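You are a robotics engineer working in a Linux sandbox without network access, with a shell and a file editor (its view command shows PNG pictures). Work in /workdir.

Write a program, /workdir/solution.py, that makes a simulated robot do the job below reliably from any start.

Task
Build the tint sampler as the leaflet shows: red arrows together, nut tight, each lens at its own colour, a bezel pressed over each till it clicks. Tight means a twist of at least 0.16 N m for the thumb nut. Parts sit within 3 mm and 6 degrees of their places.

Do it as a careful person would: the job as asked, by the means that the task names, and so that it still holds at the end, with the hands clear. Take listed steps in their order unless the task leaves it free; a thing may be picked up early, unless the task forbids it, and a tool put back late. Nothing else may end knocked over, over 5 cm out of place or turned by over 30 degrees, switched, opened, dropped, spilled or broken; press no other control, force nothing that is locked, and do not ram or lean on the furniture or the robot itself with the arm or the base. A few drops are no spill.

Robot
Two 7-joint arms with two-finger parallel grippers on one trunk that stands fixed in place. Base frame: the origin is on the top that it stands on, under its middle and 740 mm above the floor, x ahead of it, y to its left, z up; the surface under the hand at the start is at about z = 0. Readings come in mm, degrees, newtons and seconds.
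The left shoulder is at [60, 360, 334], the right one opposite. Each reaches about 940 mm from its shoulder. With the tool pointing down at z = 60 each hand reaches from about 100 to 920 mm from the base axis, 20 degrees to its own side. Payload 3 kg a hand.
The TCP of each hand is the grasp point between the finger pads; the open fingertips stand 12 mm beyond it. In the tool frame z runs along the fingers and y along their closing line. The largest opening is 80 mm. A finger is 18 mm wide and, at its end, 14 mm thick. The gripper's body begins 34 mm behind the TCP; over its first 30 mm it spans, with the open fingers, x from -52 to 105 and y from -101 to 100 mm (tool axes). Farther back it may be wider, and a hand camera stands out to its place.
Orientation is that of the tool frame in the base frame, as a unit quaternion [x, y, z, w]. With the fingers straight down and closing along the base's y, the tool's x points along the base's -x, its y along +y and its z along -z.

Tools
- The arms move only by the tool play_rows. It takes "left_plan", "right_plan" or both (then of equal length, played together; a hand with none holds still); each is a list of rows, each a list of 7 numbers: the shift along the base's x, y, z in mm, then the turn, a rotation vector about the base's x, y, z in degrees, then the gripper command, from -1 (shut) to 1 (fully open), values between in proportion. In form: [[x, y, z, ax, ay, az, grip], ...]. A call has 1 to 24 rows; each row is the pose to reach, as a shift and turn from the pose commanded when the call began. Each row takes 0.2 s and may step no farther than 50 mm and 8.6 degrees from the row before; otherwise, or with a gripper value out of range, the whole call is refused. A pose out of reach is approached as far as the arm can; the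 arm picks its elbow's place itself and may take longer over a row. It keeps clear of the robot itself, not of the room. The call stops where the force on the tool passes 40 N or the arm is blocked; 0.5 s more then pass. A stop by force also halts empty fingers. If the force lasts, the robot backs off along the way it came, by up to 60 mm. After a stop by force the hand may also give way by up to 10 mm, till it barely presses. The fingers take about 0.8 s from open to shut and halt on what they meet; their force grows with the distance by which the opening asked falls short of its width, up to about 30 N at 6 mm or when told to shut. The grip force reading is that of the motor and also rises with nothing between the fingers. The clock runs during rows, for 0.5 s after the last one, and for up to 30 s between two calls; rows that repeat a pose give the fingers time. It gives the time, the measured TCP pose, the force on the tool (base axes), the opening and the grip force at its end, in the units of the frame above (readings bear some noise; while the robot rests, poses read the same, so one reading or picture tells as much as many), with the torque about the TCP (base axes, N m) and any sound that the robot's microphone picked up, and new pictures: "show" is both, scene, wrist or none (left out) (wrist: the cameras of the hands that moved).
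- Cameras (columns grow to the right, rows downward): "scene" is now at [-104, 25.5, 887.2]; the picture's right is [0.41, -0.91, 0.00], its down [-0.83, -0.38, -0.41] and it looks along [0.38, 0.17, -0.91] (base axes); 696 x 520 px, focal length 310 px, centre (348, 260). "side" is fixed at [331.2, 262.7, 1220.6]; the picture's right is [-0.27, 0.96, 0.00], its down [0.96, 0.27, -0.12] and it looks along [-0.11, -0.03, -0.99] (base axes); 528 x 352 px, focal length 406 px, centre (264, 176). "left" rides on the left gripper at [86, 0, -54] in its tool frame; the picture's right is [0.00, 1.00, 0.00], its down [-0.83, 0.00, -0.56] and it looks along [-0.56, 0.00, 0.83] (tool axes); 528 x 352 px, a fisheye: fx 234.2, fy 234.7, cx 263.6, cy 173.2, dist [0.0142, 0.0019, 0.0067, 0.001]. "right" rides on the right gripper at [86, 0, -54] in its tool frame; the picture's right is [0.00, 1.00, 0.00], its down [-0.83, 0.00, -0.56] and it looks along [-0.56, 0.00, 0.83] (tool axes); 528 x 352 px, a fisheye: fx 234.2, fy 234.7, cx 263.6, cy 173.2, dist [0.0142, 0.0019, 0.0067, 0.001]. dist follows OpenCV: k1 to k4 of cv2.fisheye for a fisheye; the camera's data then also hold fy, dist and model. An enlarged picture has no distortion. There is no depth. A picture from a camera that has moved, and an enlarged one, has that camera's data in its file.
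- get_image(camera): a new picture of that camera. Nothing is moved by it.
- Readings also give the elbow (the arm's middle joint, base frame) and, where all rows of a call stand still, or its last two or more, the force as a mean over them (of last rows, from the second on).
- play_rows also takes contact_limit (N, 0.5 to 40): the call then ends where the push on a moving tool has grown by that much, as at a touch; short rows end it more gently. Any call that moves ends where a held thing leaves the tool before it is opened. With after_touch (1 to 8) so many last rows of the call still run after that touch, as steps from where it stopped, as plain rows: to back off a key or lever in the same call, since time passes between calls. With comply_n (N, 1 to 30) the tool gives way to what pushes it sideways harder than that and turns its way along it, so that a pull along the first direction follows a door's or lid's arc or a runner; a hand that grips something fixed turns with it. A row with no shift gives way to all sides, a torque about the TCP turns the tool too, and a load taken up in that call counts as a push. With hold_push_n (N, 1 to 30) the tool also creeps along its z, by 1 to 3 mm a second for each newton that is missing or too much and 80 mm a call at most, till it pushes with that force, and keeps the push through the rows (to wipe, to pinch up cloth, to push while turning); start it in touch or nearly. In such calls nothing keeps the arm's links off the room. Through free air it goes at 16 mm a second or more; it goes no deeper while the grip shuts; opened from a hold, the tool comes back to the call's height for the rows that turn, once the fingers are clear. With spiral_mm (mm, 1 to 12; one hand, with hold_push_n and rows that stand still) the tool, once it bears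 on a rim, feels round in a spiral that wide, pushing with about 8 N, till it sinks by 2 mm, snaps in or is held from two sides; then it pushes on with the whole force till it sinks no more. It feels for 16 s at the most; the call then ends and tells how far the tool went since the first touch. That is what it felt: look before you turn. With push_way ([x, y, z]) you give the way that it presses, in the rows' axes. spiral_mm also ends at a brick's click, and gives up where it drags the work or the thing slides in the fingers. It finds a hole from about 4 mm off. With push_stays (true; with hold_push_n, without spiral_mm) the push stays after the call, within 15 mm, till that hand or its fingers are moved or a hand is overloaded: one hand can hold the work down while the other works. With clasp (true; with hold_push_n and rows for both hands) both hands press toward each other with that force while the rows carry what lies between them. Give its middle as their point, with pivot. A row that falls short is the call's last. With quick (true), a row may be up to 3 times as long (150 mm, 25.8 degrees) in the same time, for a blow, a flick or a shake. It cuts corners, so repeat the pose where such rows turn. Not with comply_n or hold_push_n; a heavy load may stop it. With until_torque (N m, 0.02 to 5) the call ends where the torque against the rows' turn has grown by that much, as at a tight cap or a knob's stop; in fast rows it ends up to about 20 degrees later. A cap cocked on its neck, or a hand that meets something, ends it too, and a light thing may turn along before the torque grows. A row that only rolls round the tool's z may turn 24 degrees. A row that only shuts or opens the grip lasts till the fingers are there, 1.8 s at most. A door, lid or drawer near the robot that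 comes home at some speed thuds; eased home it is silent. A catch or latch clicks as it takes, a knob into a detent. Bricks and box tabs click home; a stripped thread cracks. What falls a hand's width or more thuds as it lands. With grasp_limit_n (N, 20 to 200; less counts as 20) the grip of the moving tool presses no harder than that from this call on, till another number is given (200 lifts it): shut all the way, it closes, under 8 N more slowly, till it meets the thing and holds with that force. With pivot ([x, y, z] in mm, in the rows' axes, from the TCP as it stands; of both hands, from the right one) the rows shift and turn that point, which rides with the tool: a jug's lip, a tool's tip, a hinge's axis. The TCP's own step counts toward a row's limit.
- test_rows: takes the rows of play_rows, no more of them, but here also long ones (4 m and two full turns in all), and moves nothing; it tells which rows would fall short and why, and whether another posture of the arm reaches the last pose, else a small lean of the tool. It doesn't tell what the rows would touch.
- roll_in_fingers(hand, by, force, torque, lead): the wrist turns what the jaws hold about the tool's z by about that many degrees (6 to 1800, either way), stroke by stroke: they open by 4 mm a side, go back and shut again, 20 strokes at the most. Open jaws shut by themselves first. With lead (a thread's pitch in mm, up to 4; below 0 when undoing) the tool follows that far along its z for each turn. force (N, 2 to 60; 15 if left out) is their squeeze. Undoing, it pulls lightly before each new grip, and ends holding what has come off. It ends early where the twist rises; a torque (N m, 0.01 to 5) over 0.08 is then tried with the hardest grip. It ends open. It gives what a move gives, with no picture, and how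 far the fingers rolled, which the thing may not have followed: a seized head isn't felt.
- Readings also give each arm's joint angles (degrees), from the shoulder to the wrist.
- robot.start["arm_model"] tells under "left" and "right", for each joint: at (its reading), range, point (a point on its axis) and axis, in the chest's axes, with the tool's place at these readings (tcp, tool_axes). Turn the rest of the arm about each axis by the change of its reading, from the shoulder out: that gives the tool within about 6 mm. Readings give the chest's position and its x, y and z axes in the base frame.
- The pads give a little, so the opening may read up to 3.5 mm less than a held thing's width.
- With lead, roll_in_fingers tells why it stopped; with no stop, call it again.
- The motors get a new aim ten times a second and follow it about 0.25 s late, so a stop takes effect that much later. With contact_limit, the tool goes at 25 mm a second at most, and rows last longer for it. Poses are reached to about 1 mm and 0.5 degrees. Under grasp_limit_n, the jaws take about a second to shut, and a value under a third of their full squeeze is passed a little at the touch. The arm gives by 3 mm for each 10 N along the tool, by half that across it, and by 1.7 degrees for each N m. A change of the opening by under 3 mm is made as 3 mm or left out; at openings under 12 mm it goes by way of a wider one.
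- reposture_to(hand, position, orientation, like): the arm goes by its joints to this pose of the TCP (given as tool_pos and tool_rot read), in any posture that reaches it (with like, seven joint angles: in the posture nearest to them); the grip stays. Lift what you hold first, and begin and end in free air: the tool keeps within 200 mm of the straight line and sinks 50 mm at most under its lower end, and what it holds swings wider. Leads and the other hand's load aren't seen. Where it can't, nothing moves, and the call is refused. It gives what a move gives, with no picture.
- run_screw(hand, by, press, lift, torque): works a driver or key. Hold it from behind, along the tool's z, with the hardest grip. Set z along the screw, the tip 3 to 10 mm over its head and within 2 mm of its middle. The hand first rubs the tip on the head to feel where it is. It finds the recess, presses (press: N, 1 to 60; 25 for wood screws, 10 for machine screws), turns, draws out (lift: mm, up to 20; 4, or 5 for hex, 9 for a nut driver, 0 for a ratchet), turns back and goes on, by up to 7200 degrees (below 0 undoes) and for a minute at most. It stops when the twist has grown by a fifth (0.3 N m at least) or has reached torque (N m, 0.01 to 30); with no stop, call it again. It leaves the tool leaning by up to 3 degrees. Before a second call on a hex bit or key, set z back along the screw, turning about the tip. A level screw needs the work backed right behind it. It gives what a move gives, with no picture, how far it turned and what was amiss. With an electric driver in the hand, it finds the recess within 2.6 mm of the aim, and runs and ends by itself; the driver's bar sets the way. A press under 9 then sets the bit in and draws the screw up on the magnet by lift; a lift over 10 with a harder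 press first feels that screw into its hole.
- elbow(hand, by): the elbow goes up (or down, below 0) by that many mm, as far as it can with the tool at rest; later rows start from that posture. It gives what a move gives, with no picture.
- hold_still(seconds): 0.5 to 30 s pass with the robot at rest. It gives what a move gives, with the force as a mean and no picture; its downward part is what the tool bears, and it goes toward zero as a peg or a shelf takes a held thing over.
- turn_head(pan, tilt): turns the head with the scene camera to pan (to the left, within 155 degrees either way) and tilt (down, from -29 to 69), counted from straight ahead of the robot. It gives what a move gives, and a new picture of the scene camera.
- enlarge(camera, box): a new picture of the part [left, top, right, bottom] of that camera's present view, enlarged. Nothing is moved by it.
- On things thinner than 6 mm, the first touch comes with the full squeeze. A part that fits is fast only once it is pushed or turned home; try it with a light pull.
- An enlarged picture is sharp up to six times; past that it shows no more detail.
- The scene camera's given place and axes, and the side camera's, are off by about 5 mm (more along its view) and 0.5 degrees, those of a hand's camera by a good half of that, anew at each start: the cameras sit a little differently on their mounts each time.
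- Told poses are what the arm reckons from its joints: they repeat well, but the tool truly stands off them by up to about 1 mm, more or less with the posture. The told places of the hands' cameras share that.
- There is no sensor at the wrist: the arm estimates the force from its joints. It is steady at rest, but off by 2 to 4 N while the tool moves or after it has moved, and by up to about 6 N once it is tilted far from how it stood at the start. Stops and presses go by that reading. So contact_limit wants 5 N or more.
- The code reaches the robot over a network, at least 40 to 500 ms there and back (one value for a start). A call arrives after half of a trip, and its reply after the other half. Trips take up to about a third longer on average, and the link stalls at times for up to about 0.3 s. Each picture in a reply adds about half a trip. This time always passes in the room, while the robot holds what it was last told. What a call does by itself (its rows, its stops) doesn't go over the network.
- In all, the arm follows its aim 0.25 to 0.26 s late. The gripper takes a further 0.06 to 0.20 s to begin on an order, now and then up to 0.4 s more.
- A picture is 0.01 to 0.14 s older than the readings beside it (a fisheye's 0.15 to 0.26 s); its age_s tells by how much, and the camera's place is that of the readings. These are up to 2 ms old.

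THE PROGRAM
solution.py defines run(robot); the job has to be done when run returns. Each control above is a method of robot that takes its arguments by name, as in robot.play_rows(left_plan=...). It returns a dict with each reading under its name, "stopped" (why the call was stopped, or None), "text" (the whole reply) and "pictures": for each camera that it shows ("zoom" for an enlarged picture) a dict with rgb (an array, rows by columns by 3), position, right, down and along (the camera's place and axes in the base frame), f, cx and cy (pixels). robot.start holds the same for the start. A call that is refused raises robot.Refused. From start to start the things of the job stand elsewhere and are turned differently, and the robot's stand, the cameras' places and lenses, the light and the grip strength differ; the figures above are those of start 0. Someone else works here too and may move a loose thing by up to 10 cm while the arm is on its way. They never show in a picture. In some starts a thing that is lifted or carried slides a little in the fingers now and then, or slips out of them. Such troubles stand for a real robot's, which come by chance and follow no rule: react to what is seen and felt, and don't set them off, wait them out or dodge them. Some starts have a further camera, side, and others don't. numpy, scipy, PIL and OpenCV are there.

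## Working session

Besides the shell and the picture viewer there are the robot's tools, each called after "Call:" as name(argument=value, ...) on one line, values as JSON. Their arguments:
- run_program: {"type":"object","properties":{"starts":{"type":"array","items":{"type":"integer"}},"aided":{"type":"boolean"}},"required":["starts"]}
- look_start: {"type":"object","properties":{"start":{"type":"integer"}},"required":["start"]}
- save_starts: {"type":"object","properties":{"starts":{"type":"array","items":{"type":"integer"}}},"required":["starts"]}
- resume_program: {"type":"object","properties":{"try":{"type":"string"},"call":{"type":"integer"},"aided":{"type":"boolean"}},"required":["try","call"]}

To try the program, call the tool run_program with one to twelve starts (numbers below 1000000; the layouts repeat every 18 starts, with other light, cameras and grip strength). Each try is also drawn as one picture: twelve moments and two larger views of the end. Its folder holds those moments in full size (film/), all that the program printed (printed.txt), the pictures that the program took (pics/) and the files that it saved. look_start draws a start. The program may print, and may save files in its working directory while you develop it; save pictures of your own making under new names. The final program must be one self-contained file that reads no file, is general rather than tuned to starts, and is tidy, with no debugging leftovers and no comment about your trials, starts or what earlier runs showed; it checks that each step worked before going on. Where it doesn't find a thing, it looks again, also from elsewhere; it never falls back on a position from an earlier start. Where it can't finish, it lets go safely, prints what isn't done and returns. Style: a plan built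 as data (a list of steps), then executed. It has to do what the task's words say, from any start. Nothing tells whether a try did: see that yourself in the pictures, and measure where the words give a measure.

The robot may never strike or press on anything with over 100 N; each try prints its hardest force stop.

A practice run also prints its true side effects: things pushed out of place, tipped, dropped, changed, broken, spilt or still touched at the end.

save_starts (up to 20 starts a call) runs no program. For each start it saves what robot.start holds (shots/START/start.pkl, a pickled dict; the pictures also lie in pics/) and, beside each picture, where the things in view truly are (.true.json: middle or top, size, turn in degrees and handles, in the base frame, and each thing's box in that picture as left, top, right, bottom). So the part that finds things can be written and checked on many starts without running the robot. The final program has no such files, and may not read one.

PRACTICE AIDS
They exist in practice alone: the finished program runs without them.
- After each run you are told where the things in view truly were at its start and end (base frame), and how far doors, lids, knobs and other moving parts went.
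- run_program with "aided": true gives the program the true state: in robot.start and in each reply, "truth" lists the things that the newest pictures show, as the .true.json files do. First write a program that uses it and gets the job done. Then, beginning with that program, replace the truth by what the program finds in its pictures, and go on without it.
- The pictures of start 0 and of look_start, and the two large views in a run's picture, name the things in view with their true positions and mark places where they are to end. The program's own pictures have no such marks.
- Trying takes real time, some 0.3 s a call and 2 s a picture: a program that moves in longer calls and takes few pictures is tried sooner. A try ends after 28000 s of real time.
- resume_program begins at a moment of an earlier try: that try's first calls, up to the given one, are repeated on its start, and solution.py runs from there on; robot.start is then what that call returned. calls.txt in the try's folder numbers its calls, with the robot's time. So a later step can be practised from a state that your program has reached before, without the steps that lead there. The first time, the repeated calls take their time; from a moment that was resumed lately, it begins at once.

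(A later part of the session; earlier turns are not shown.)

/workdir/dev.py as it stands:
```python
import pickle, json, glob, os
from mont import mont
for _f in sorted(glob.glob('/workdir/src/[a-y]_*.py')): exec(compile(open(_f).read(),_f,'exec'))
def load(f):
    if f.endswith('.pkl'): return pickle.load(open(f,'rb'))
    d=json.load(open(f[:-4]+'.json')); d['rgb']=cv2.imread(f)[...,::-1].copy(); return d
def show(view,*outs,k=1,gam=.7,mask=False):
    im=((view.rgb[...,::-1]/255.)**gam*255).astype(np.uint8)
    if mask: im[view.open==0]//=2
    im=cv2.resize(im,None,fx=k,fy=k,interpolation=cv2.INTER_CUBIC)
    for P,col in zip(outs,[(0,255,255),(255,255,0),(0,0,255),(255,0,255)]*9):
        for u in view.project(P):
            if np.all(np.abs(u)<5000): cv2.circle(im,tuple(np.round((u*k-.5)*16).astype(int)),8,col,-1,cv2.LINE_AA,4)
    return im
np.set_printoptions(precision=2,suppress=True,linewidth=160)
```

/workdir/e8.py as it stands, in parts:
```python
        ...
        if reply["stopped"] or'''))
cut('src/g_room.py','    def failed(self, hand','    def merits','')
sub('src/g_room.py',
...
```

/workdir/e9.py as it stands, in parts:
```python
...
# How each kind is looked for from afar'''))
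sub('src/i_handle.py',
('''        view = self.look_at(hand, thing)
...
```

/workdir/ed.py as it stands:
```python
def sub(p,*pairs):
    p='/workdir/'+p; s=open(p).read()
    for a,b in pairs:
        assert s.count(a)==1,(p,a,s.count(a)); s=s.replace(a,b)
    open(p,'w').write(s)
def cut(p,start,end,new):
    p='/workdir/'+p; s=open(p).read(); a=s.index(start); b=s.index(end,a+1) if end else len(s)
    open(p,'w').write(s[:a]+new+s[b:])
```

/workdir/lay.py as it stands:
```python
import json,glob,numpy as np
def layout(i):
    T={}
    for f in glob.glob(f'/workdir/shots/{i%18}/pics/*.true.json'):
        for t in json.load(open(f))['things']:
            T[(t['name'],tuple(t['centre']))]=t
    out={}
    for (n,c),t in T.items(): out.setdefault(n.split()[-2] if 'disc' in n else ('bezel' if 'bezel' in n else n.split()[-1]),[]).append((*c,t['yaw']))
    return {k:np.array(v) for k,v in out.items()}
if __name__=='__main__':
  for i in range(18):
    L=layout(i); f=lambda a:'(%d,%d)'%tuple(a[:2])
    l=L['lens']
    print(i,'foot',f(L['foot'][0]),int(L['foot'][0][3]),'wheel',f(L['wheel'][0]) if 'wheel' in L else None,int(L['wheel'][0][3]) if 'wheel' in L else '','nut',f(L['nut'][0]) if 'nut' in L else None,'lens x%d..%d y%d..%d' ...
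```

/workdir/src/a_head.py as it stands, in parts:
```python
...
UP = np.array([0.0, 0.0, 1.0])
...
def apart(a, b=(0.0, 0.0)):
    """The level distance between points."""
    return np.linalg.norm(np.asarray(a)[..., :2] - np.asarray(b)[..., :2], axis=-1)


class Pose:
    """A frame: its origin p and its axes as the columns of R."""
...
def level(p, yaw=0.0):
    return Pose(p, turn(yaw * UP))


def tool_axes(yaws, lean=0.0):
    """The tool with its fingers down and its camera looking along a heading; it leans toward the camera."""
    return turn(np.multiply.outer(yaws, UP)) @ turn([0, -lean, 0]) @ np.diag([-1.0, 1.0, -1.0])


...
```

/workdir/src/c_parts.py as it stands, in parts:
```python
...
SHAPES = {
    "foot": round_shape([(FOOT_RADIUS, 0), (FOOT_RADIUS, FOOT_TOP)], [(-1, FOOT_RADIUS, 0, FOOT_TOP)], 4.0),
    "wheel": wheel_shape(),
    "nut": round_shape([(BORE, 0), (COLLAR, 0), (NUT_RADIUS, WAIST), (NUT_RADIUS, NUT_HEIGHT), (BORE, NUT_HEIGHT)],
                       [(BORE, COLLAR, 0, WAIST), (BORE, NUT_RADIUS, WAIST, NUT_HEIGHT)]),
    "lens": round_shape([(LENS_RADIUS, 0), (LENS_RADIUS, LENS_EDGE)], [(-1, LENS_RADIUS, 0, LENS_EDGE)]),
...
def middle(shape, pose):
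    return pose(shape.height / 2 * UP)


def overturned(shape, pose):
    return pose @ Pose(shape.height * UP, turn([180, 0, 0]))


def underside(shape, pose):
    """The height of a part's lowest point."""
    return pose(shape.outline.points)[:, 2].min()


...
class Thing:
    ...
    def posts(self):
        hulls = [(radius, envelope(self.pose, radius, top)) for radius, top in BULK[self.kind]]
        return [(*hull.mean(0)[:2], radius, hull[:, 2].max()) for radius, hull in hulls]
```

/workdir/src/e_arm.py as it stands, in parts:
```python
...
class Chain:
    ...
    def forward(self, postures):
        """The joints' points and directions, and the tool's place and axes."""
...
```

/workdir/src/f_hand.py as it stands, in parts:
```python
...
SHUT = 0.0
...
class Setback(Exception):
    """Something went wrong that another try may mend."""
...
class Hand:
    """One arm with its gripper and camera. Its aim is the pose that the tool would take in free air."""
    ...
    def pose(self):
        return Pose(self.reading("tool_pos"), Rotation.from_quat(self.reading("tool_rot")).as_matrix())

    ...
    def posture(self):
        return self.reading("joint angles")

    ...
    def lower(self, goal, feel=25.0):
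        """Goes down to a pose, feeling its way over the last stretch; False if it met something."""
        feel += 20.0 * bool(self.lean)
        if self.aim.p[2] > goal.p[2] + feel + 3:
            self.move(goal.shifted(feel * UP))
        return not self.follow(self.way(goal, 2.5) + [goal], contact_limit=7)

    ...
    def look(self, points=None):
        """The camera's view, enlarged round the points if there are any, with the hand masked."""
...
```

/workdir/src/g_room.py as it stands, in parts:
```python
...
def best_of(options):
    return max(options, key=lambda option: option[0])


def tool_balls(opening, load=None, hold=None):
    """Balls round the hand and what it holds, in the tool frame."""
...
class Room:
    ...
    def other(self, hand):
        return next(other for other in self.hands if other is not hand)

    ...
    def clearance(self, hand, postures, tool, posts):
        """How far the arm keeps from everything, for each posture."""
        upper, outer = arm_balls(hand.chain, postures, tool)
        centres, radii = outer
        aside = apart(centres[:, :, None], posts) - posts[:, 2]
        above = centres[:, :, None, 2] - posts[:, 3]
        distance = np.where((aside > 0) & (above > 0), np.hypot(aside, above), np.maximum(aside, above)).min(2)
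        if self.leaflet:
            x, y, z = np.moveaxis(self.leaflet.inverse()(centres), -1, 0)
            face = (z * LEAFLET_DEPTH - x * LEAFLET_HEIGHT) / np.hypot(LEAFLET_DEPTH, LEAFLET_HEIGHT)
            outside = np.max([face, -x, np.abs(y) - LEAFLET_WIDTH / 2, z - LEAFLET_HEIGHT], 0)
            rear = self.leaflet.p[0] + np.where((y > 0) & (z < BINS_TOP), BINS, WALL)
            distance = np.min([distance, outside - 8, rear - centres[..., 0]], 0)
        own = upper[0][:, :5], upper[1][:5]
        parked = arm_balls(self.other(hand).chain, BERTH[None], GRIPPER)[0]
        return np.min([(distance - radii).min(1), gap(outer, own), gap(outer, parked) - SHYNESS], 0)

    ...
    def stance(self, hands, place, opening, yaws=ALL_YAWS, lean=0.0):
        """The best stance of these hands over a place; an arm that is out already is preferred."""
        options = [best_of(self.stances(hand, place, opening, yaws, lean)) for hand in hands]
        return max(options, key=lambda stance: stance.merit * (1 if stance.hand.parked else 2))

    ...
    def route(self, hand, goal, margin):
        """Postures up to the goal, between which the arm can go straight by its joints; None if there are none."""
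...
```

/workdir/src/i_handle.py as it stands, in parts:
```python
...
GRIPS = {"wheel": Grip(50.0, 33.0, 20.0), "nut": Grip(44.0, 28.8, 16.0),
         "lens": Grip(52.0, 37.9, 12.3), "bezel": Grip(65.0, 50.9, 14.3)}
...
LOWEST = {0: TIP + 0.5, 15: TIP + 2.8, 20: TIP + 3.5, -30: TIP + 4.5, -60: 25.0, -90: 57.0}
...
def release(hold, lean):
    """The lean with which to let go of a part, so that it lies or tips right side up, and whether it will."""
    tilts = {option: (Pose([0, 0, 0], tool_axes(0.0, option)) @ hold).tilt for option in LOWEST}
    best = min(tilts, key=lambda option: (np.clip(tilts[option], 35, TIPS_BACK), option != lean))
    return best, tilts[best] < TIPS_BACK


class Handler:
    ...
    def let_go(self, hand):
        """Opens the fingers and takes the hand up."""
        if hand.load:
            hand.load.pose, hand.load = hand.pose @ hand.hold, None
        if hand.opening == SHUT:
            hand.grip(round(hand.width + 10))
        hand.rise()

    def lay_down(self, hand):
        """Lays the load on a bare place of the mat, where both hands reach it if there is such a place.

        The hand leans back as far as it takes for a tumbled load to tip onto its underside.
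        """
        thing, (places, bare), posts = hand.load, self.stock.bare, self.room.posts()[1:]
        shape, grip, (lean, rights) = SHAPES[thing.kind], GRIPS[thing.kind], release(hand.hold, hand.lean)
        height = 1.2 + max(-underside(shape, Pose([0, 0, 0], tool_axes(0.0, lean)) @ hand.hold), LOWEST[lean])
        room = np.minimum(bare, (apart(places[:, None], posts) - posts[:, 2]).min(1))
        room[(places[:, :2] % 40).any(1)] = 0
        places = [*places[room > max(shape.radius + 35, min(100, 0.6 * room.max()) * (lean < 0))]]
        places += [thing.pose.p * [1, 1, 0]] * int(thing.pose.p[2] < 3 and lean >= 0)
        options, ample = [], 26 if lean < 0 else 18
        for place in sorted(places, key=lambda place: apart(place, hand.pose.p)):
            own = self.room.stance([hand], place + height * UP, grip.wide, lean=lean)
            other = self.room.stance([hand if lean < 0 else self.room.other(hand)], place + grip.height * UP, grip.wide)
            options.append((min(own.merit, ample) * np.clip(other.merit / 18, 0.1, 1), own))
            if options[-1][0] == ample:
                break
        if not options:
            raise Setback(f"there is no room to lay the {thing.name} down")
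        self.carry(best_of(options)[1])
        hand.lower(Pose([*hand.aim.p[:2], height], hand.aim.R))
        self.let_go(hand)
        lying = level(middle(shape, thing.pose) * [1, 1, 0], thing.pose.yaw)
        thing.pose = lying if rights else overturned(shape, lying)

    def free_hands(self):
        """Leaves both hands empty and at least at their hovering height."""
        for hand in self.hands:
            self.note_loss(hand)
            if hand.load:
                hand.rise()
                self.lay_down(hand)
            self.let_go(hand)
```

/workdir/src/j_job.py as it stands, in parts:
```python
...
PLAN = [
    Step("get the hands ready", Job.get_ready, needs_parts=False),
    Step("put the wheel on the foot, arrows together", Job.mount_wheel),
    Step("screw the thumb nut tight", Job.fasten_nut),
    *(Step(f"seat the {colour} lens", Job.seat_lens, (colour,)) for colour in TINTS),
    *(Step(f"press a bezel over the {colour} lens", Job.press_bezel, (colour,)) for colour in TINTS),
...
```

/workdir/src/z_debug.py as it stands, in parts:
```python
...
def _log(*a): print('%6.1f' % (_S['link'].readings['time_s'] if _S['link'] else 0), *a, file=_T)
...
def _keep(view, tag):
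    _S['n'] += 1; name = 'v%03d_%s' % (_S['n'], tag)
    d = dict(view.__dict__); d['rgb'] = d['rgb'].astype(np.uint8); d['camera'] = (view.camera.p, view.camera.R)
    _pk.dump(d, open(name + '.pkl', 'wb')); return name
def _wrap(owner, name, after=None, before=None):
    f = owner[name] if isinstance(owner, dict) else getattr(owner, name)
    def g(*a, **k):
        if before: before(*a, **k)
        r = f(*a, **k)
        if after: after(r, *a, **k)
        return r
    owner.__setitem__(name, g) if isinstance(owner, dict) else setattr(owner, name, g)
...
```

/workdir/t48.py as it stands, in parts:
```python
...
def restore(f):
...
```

```bash
cd /workdir; cat t3.py | head -30; cat > t56.py <<'EOF'
from t48 import *
job=restore('runs/047_start1120/s233.pkl'); h=job.hands[1]; R=job.room
print(h.posture,h.lean,h.pose.p,h.width)
tool=tool_balls(h.width,h.load.kind,h.hold)
def carry(st):
    P,_,p,A=h.chain.forward(st.posture[None]); print('goal',p[0].round(),st.merit,st.posture.round(), 'clear',R.clearance(h,np.array([h.posture,st.posture]),tool,R.posts()))
    for m in (25,10,0):
        r=R.route(h,st.posture,m); print(m,r and [x.round() for x in r])
    raise Done
job.handler.carry=carry
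for w in (0,0.3,0.5):
    R.whim=w
    try: job.handler.lay_down(h)
    except Done: pass
EOF
python t56.py
```

```text
from dev import *
from lay import layout
import time
class FR:
    Refused=KeyError
    def __init__(s,i): s.start=pickle.load(open(f'/workdir/shots/{i}/start.pkl','rb'))
def setup(i):
    link=Link(FR(i)); link.readings=dict(link.readings); H=[Hand(link,s) for s in('left','right')]; room=Room(H)
    for h in H:
        def tp(q,h=h): link.readings[h.side+'_joint angles']=q; h.n=getattr(h,'n',0)+1
        h.take_posture=tp
    return link,H,room
if __name__=='__main__':
  for i in range(18):
    link,H,room=setup(i); t=time.time()
    for h in H: room.park(h)
    o=[h.n for h in H]
    for h,sg in zip(H,(1,-1)): room.travel(h,h.chain.solve([430,640*sg,400],-150*sg)[0])
    print(i,o,[h.n for h in H],round(time.time()-t,2),H[0].posture,H[1].posture)
[ -17.2    8.    69.2  157.1   -2.2   39.3 -159.6] 20 [235.4 -88.6  90.1] 38.2
goal [  80. -160.  162.] 2.91383834364588 [ 17. -23. 125. 164. -34.  81. -17.] clear [52.6   3.08]
25 None
10 None
0 None
goal [  80. -160.  162.] 4.049265020601978 [ 17. -23. 125. 164. -34.  81. -17.] clear [52.6   9.08]
25 None
10 None
0 None
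goal [  80. -160.  162.] 2.219024802078325 [ 17. -23. 125. 164. -34.  81. -17.] clear [52.6  13.08]
25 None
10 None
0 None
```

```bash
cd /workdir; cat ed.py; cat > t57.py <<'EOF'
from t48 import *
job=restore('runs/047_start1120/s233.pkl'); R=job.room
places,bare=job.stock.bare; posts=R.posts()[1:]
room=np.minimum(bare,(apart(places[:,None],posts)-posts[:,2]).min(1)); room[(places[:,:2]%40).any(1)]=0
print(room.max())
for p,r in zip(places[room>55],room[room>55]):
    try: print(p,round(r),[round(R.stance([h],p+58*UP,52.,lean=-90).merit,1) for h in job.hands],[round(R.stance([h],p+12*UP,52.).merit,1) for h in job.hands])
    except ValueError: print(p,'err')
EOF
python t57.py
```

```text
def sub(p,*pairs):
    p='/workdir/'+p; s=open(p).read()
    for a,b in pairs:
        assert s.count(a)==1,(p,a,s.count(a)); s=s.replace(a,b)
    open(p,'w').write(s)
def cut(p,start,end,new):
    p='/workdir/'+p; s=open(p).read(); a=s.index(start); b=s.index(end,a+1) if end else len(s)
    open(p,'w').write(s[:a]+new+s[b:])
148.66068747318505
[  80. -200.    0.] 63 [np.float64(-10.7), np.float64(19.8)] [np.float64(-21.7), np.float64(-100.0)]
[  80. -160.    0.] 90 [np.float64(5.6), np.float64(2.9)] [np.float64(24.9), np.float64(-100.0)]
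[  80. -120.    0.] 86 [np.float64(-3.9), np.float64(-14.3)] [np.float64(28.7), np.float64(17.5)]
[ 80. 160.   0.] 57 [np.float64(2.5), np.float64(5.1)] [np.float64(-100.0), np.float64(25.7)]
[ 80. 200.   0.] 63 [np.float64(-1.0), np.float64(-11.0)] [np.float64(-100.0), np.float64(-22.0)]
[ 120. -200.    0.] 73 [np.float64(7.4), np.float64(13.9)] [np.float64(18.3), np.float64(-100.0)]
[ 120. -160.    0.] 74 [np.float64(8.5), np.float64(14.1)] [np.float64(28.9), np.float64(19.6)]
[ 120. -120.    0.] 79 [np.float64(11.6), np.float64(-13.5)] [np.float64(28.9), np.float64(19.5)]
[120. -80.   0.] 58 [np.float64(-16.3), np.float64(-17.4)] [np.float64(29.0), np.float64(19.7)]
[120. 200.   0.] 73 [np.float64(-2.0), np.float64(-2.0)] [np.float64(-100.0), np.float64(18.5)]
[160. 240.   0.] 58 [np.float64(-5.4), np.float64(-5.4)] [np.float64(-100.0), np.float64(24.8)]
[ 240. -440.    0.] 67 [np.float64(-17.9), np.float64(30.3)] [np.float64(-100.0), np.float64(-100.0)]
[ 240. -400.    0.] 81 [np.float64(-17.9), np.float64(28.9)] [np.float64(-43.5), np.float64(-100.0)]
[ 240. -360.    0.] 82 [np.float64(-17.9), np.float64(26.9)] [np.float64(-13.9), np.float64(-100.0)]
[ 240. -320.    0.] 60 [np.float64(-1.0), np.float64(25.4)] [np.float64(23.4), np.float64(-100.0)]
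[ 280. -440.    0.] 78 [np.float64(-15.5), np.float64(30.3)] [np.float64(-100.0), np.float64(22.6)]
[ 280. -400.    0.] 55 [np.float64(-13.8), np.float64(28.9)] [np.float64(-19.4), np.float64(21.3)]
[ 280. -320.    0.] 59 [np.float64(-9.4), np.float64(25.4)] [np.float64(28.3), np.float64(19.2)]
[400. 440.   0.] 57 [np.float64(30.9), np.float64(-11.4)] [np.float64(30.0), np.float64(-100.0)]
[400. 480.   0.] 57 [np.float64(30.9), np.float64(-100.0)] [np.float64(30.9), np.float64(-100.0)]
[400. 720.   0.] err
[ 440. -440.    0.] 78 [np.float64(14.7), np.float64(30.3)] [np.float64(-100.0), np.float64(31.3)]
[ 440. -400.    0.] 61 [np.float64(-1.0), np.float64(29.1)] [np.float64(-100.0), np.float64(31.3)]
[ 440. -360.    0.] 59 [np.float64(9.1), np.float64(26.8)] [np.float64(-100.0), np.float64(31.3)]
[ 440. -320.    0.] 66 [np.float64(12.0), np.float64(26.5)] [np.float64(29.5), np.float64(31.3)]
[440. 360.   0.] 67 [np.float64(28.4), np.float64(-22.4)] [np.float64(28.8), np.float64(-100.0)]
[440. 400.   0.] 80 [np.float64(29.5), np.float64(-22.4)] [np.float64(30.8), np.float64(-100.0)]
[440. 440.   0.] 89 [np.float64(30.9), np.float64(-22.4)] [np.float64(30.9), np.float64(-100.0)]
[440. 480.   0.] 89 [np.float64(30.9), np.float64(-100.0)] [np.float64(30.9), np.float64(-100.0)]
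[440. 520.   0.] 73 [np.float64(30.9), np.float64(-100.0)] [np.float64(31.0), np.float64(-100.0)]
[440. 560.   0.] 61 [np.float64(31.0), np.float64(-100.0)] [np.float64(31.0), np.float64(-100.0)]
[440. 600.   0.] 60 [np.float64(31.0), np.float64(-100.0)] [np.float64(31.1), np.float64(-100.0)]
[440. 640.   0.] err
[440. 680.   0.] err
[440. 720.   0.] err
[ 480. -440.    0.] 80 [np.float64(-100.0), np.float64(30.2)] [np.float64(-100.0), np.float64(31.3)]
[ 480. -280.    0.] 55 [np.float64(19.0), np.float64(22.6)] [np.float64(30.2), np.float64(31.3)]
[ 480. -240.    0.] 70 [np.float64(18.3), np.float64(21.4)] [np.float64(30.2), np.float64(31.3)]
[ 480. -200.    0.] 58 [np.float64(21.7), np.float64(24.9)] [np.float64(30.2), np.float64(31.3)]
[480. -40.   0.] 58 [np.float64(12.6), np.float64(15.2)] [np.float64(30.3), np.float64(30.3)]
[480.  40.   0.] 57 [np.float64(-3.3), np.float64(-3.3)] [np.float64(27.7), np.float64(27.2)]
[480. 400.   0.] 57 [np.float64(29.0), np.float64(-22.4)] [np.float64(30.5), np.float64(-100.0)]
[480. 440.   0.] 89 [np.float64(29.9), np.float64(-100.0)] [np.float64(30.9), np.float64(-100.0)]
[480. 480.   0.] 125 [np.float64(30.8), np.float64(-100.0)] [np.float64(30.9), np.float64(-100.0)]
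[480. 520.   0.] 112 [np.float64(30.8), np.float64(-100.0)] [np.float64(30.9), np.float64(-100.0)]
[480. 560.   0.] 100 [np.float64(30.8), np.float64(-100.0)] [np.float64(31.0), np.float64(-100.0)]
[480. 600.   0.] 100 [np.float64(30.9), np.float64(-100.0)] [np.float64(31.0), np.float64(-100.0)]
[480. 640.   0.] err
[480. 680.   0.] err
[480. 720.   0.] err
[ 520. -440.    0.] 63 [np.float64(-100.0), np.float64(30.1)] [np.float64(-100.0), np.float64(31.3)]
[520. 440.   0.] 76 [np.float64(29.0), np.float64(-100.0)] [np.float64(29.8), np.float64(-100.0)]
[520. 480.   0.] 114 [np.float64(29.2), np.float64(-100.0)] [np.float64(30.9), np.float64(-100.0)]
[520. 520.   0.] 149 [np.float64(29.3), np.float64(-100.0)] [np.float64(30.9), np.float64(-100.0)]
[520. 560.   0.] 140 [np.float64(29.3), np.float64(-100.0)] [np.float64(31.0), np.float64(-100.0)]
[520. 600.   0.] err
[520. 640.   0.] err
[520. 680.   0.] err
[520. 720.   0.] err
[ 560. -440.    0.] 63 [np.float64(-100.0), np.float64(28.7)] [np.float64(-100.0), np.float64(31.3)]
[560. 440.   0.] 63 [np.float64(27.5), np.float64(-100.0)] [np.float64(22.9), np.float64(-100.0)]
[560. 480.   0.] 102 [np.float64(26.7), np.float64(-100.0)] [np.float64(26.4), np.float64(-100.0)]
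[560. 520.   0.] 139 [np.float64(27.0), np.float64(-100.0)] [np.float64(30.9), np.float64(-100.0)]
[560. 560.   0.] 140 [np.float64(27.6), np.float64(-100.0)] [np.float64(31.0), np.float64(-100.0)]
[560. 600.   0.] err
[560. 640.   0.] err
[560. 680.   0.] err
[560. 720.   0.] err
[ 600. -440.    0.] 85 [np.float64(-100.0), np.float64(28.6)] [np.float64(-100.0), np.float64(31.3)]
[ 600. -400.    0.] 57 [np.float64(-100.0), np.float64(28.6)] [np.float64(-100.0), np.float64(31.3)]
[ 600. -280.    0.] 70 [np.float64(18.5), np.float64(25.2)] [np.float64(-100.0), np.float64(31.3)]
[600. 480.   0.] 89 [np.float64(26.1), np.float64(-100.0)] [np.float64(-4.3), np.float64(-100.0)]
[600. 520.   0.] 100 [np.float64(27.3), np.float64(-100.0)] [np.float64(-4.2), np.float64(-100.0)]
[600. 560.   0.] err
[600. 600.   0.] err
[600. 640.   0.] err
[600. 680.   0.] err
[600. 720.   0.] err
[ 640. -440.    0.] 60 [np.float64(-100.0), np.float64(25.9)] [np.float64(-100.0), np.float64(30.7)]
[ 640. -400.    0.] 60 [np.float64(-100.0), np.float64(23.8)] [np.float64(-100.0), np.float64(30.6)]
[ 640. -360.    0.] 60 [np.float64(-100.0), np.float64(23.7)] [np.float64(-100.0), np.float64(30.6)]
[ 640. -320.    0.] 60 [np.float64(9.9), np.float64(23.9)] [np.float64(-100.0), np.float64(30.6)]
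[ 640. -280.    0.] 60 [np.float64(8.2), np.float64(13.2)] [np.float64(-100.0), np.float64(30.0)]
[640. 480.   0.] 60 [np.float64(-3.3), np.float64(-100.0)] [np.float64(-44.3), np.float64(-100.0)]
[640. 520.   0.] 60 [np.float64(-12.3), np.float64(-100.0)] [np.float64(-44.3), np.float64(-100.0)]
[640. 560.   0.] err
[640. 600.   0.] err
[640. 640.   0.] err
[640. 680.   0.] err
[640. 720.   0.] err
```

View /workdir/runs/047_start1120/film.png

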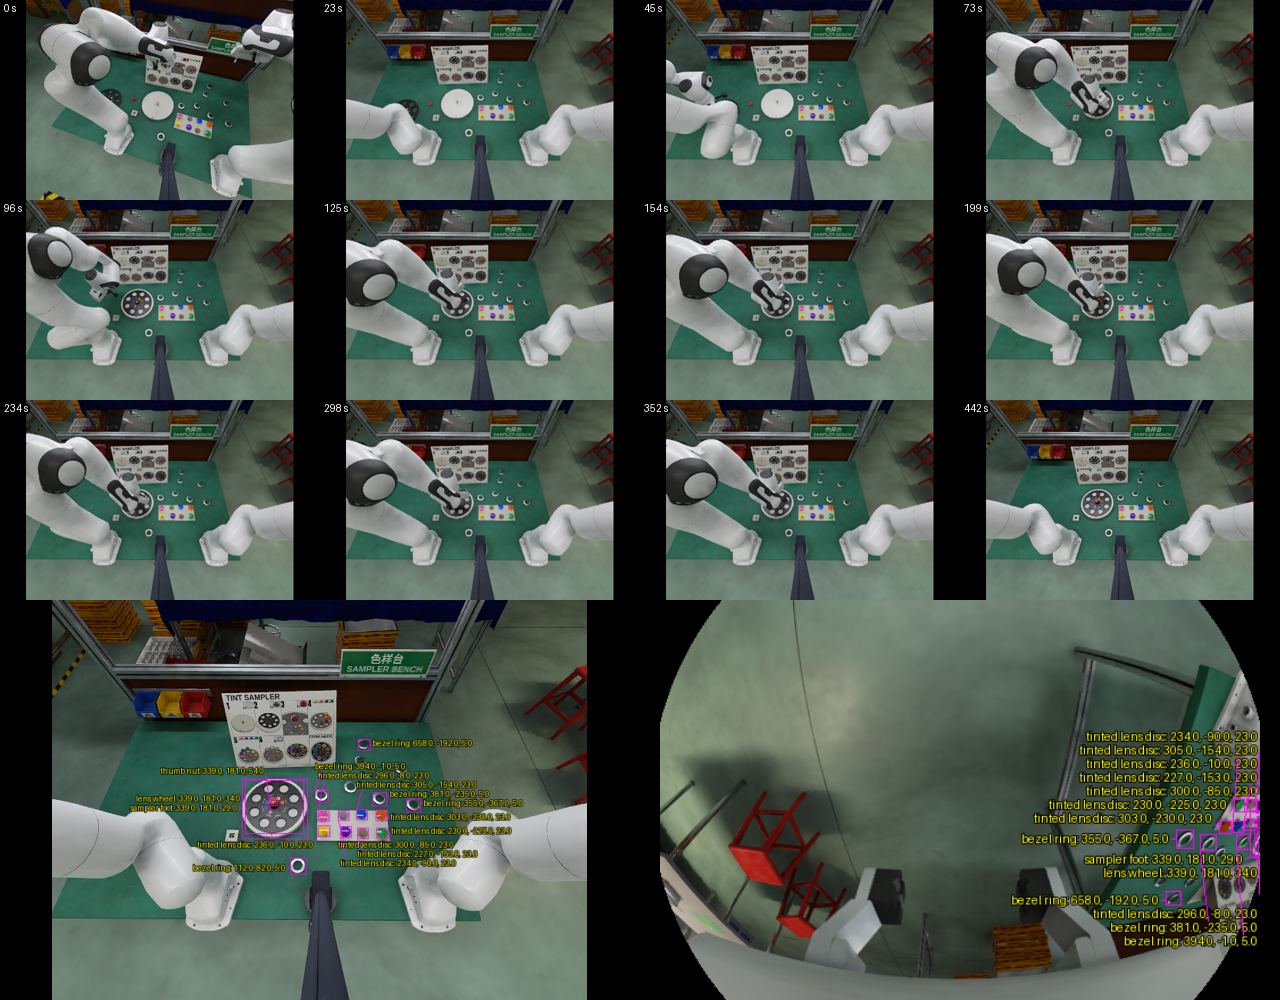

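```bash
cd /workdir; cat > e10.py <<'EOF'
from ed import *
sub('src/g_room.py',("""        distance = np.where((aside > 0) & (above > 0), np.hypot(aside, above), np.maximum(aside, above)).min(2)
""","""        distance = np.where((aside > 0) & (above > 0), np.hypot(aside, above), np.maximum(aside, above))
        distance = distance.min(2, initial=1000.0)
"""))
cut('src/i_handle.py',"    def lay_down(self, hand):","    def free_hands",'''    def spots(self, thing, roomy):
        """Bare places of the mat for a thing, each with a worth up to 1; it falls with less room than roomy."""
        (places, bare), posts = self.stock.bare, self.room.posts()[1:]
        room = np.minimum(bare, (apart(places[:, None], posts) - posts[:, 2]).min(1))
        free = (room > SHAPES[thing.kind].radius + 35) & ~(places[:, :2] % 40).any(1)
        return list(zip(places[free], np.minimum(room[free] / roomy, 1) ** 2))

    def lay_down(self, hand):
        """Lays the load on a bare place of the mat, where both hands reach it if there is such a place.

        The hand leans back as far as it takes for a tumbled load to tip onto its underside.
        """
        thing, (lean, rights) = hand.load, release(hand.hold, hand.lean)
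        shape, grip = SHAPES[thing.kind], GRIPS[thing.kind]
        height = 1.2 + max(-underside(shape, Pose([0, 0, 0], tool_axes(0.0, lean)) @ hand.hold), LOWEST[lean])
        spots = self.spots(thing, 100 if lean < 0 else 1)
        if lean >= 0 and thing.pose.p[2] < 3:
            spots.append((thing.pose.p * [1, 1, 0], 1))
        if not spots:
            raise Setback(f"there is no room to lay the {thing.name} down")
        options, ample, taker = [], 26 if lean < 0 else 18, hand if lean < 0 else self.room.other(hand)
        for place, worth in sorted(spots, key=lambda spot: apart(spot[0], hand.pose.p)):
            put = self.room.stance([hand], place + height * UP, grip.wide, lean=lean)
            take = self.room.stance([taker], place + grip.height * UP, grip.wide)
            options.append((worth * min(put.merit, ample) * np.clip(take.merit / 18, 0.1, 1), put))
            if options[-1][0] == ample:
                break
        self.carry(best_of(options)[1])
        hand.lower(Pose([*hand.aim.p[:2], height], hand.aim.R))
        self.let_go(hand)
        lying = level(middle(shape, thing.pose) * [1, 1, 0], thing.pose.yaw)
        thing.pose = lying if rights else overturned(shape, lying)

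''')
EOF
python e10.py; python build.py; time python t56.py
cat > x10.py <<'EOF'


# ---- fault injection: drop the wheel on its way, stop once it is mounted
_rng = np.random.default_rng()
def _drop_tp(h, q, *s, o=Hand.take_posture):
    job = _S['job']; end = h.chain.forward(q[None])[2][0]
    if h.load and not s and h.load.kind == 'wheel' and not _S.get('drops') and apart(end, job.stock.foot.pose.p) < 100:
        _S['drops'] = 1
        a = h.posture; shares = np.linspace(0.05, 1, 60); P = h.chain.forward(a + shares[:, None] * (q - a))[2]
        d = apart(P, job.stock.foot.pose.p); want = _rng.uniform(20, 260)
        o(h, a + shares[np.abs(d - want).argmin()] * (q - a))
        _log('  DROP', h.load.name, h.pose.p.round(), 'from sampler %.0f' % apart(h.pose.p, job.stock.foot.pose.p))
        h.grip(h.width + 14); h.link('hold_still', seconds=1.5); _keep(h.look(), 'dropped'); h.grip(SHUT)
        raise Setback('dropped on purpose')
    o(h, q, *s)
Hand.take_posture = _drop_tp
_wrap(globals(), 'sightings', before=lambda view, kind, centre, reach, *a, **k: kind == 'wheel' and reach < 100 and _log('  far', centre.round(), _keep(view, 'far')))
PLAN[2:-1] = []
TRIES = 4
EOF
python build.py x10.py
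```

```text
2002 lines
[ -17.2    8.    69.2  157.1   -2.2   39.3 -159.6] 20 [235.4 -88.6  90.1] 38.2
goal [ 600. -440.  162.] 28.611698540549394 [-31.  45.   1. 100.  64. 106.  32.] clear [52.6  38.66]
25 [array([-31.,  45.,   1., 100.,  64., 106.,  32.])]
10 [array([-31.,  45.,   1., 100.,  64., 106.,  32.])]
0 [array([-31.,  45.,   1., 100.,  64., 106.,  32.])]
goal [ 600. -440.  162.] 24.81644872303449 [-31.  45.   1. 100.  64. 106.  32.] clear [52.6  38.66]
25 [array([-31.,  45.,   1., 100.,  64., 106.,  32.])]
10 [array([-31.,  45.,   1., 100.,  64., 106.,  32.])]
0 [array([-31.,  45.,   1., 100.,  64., 106.,  32.])]
goal [ 600. -440.  162.] 27.79652075620036 [-43.  39.  13. 113.  71.  92.  30.] clear [52.6 53.6]
25 [array([-43.,  39.,  13., 113.,  71.,  92.,  30.])]
10 [array([-43.,  39.,  13., 113.,  71.,  92.,  30.])]
0 [array([-43.,  39.,  13., 113.,  71.,  92.,  30.])]
2021 lines
real	0m5.848s
user	0m5.988s
sys	0m0.056s
```

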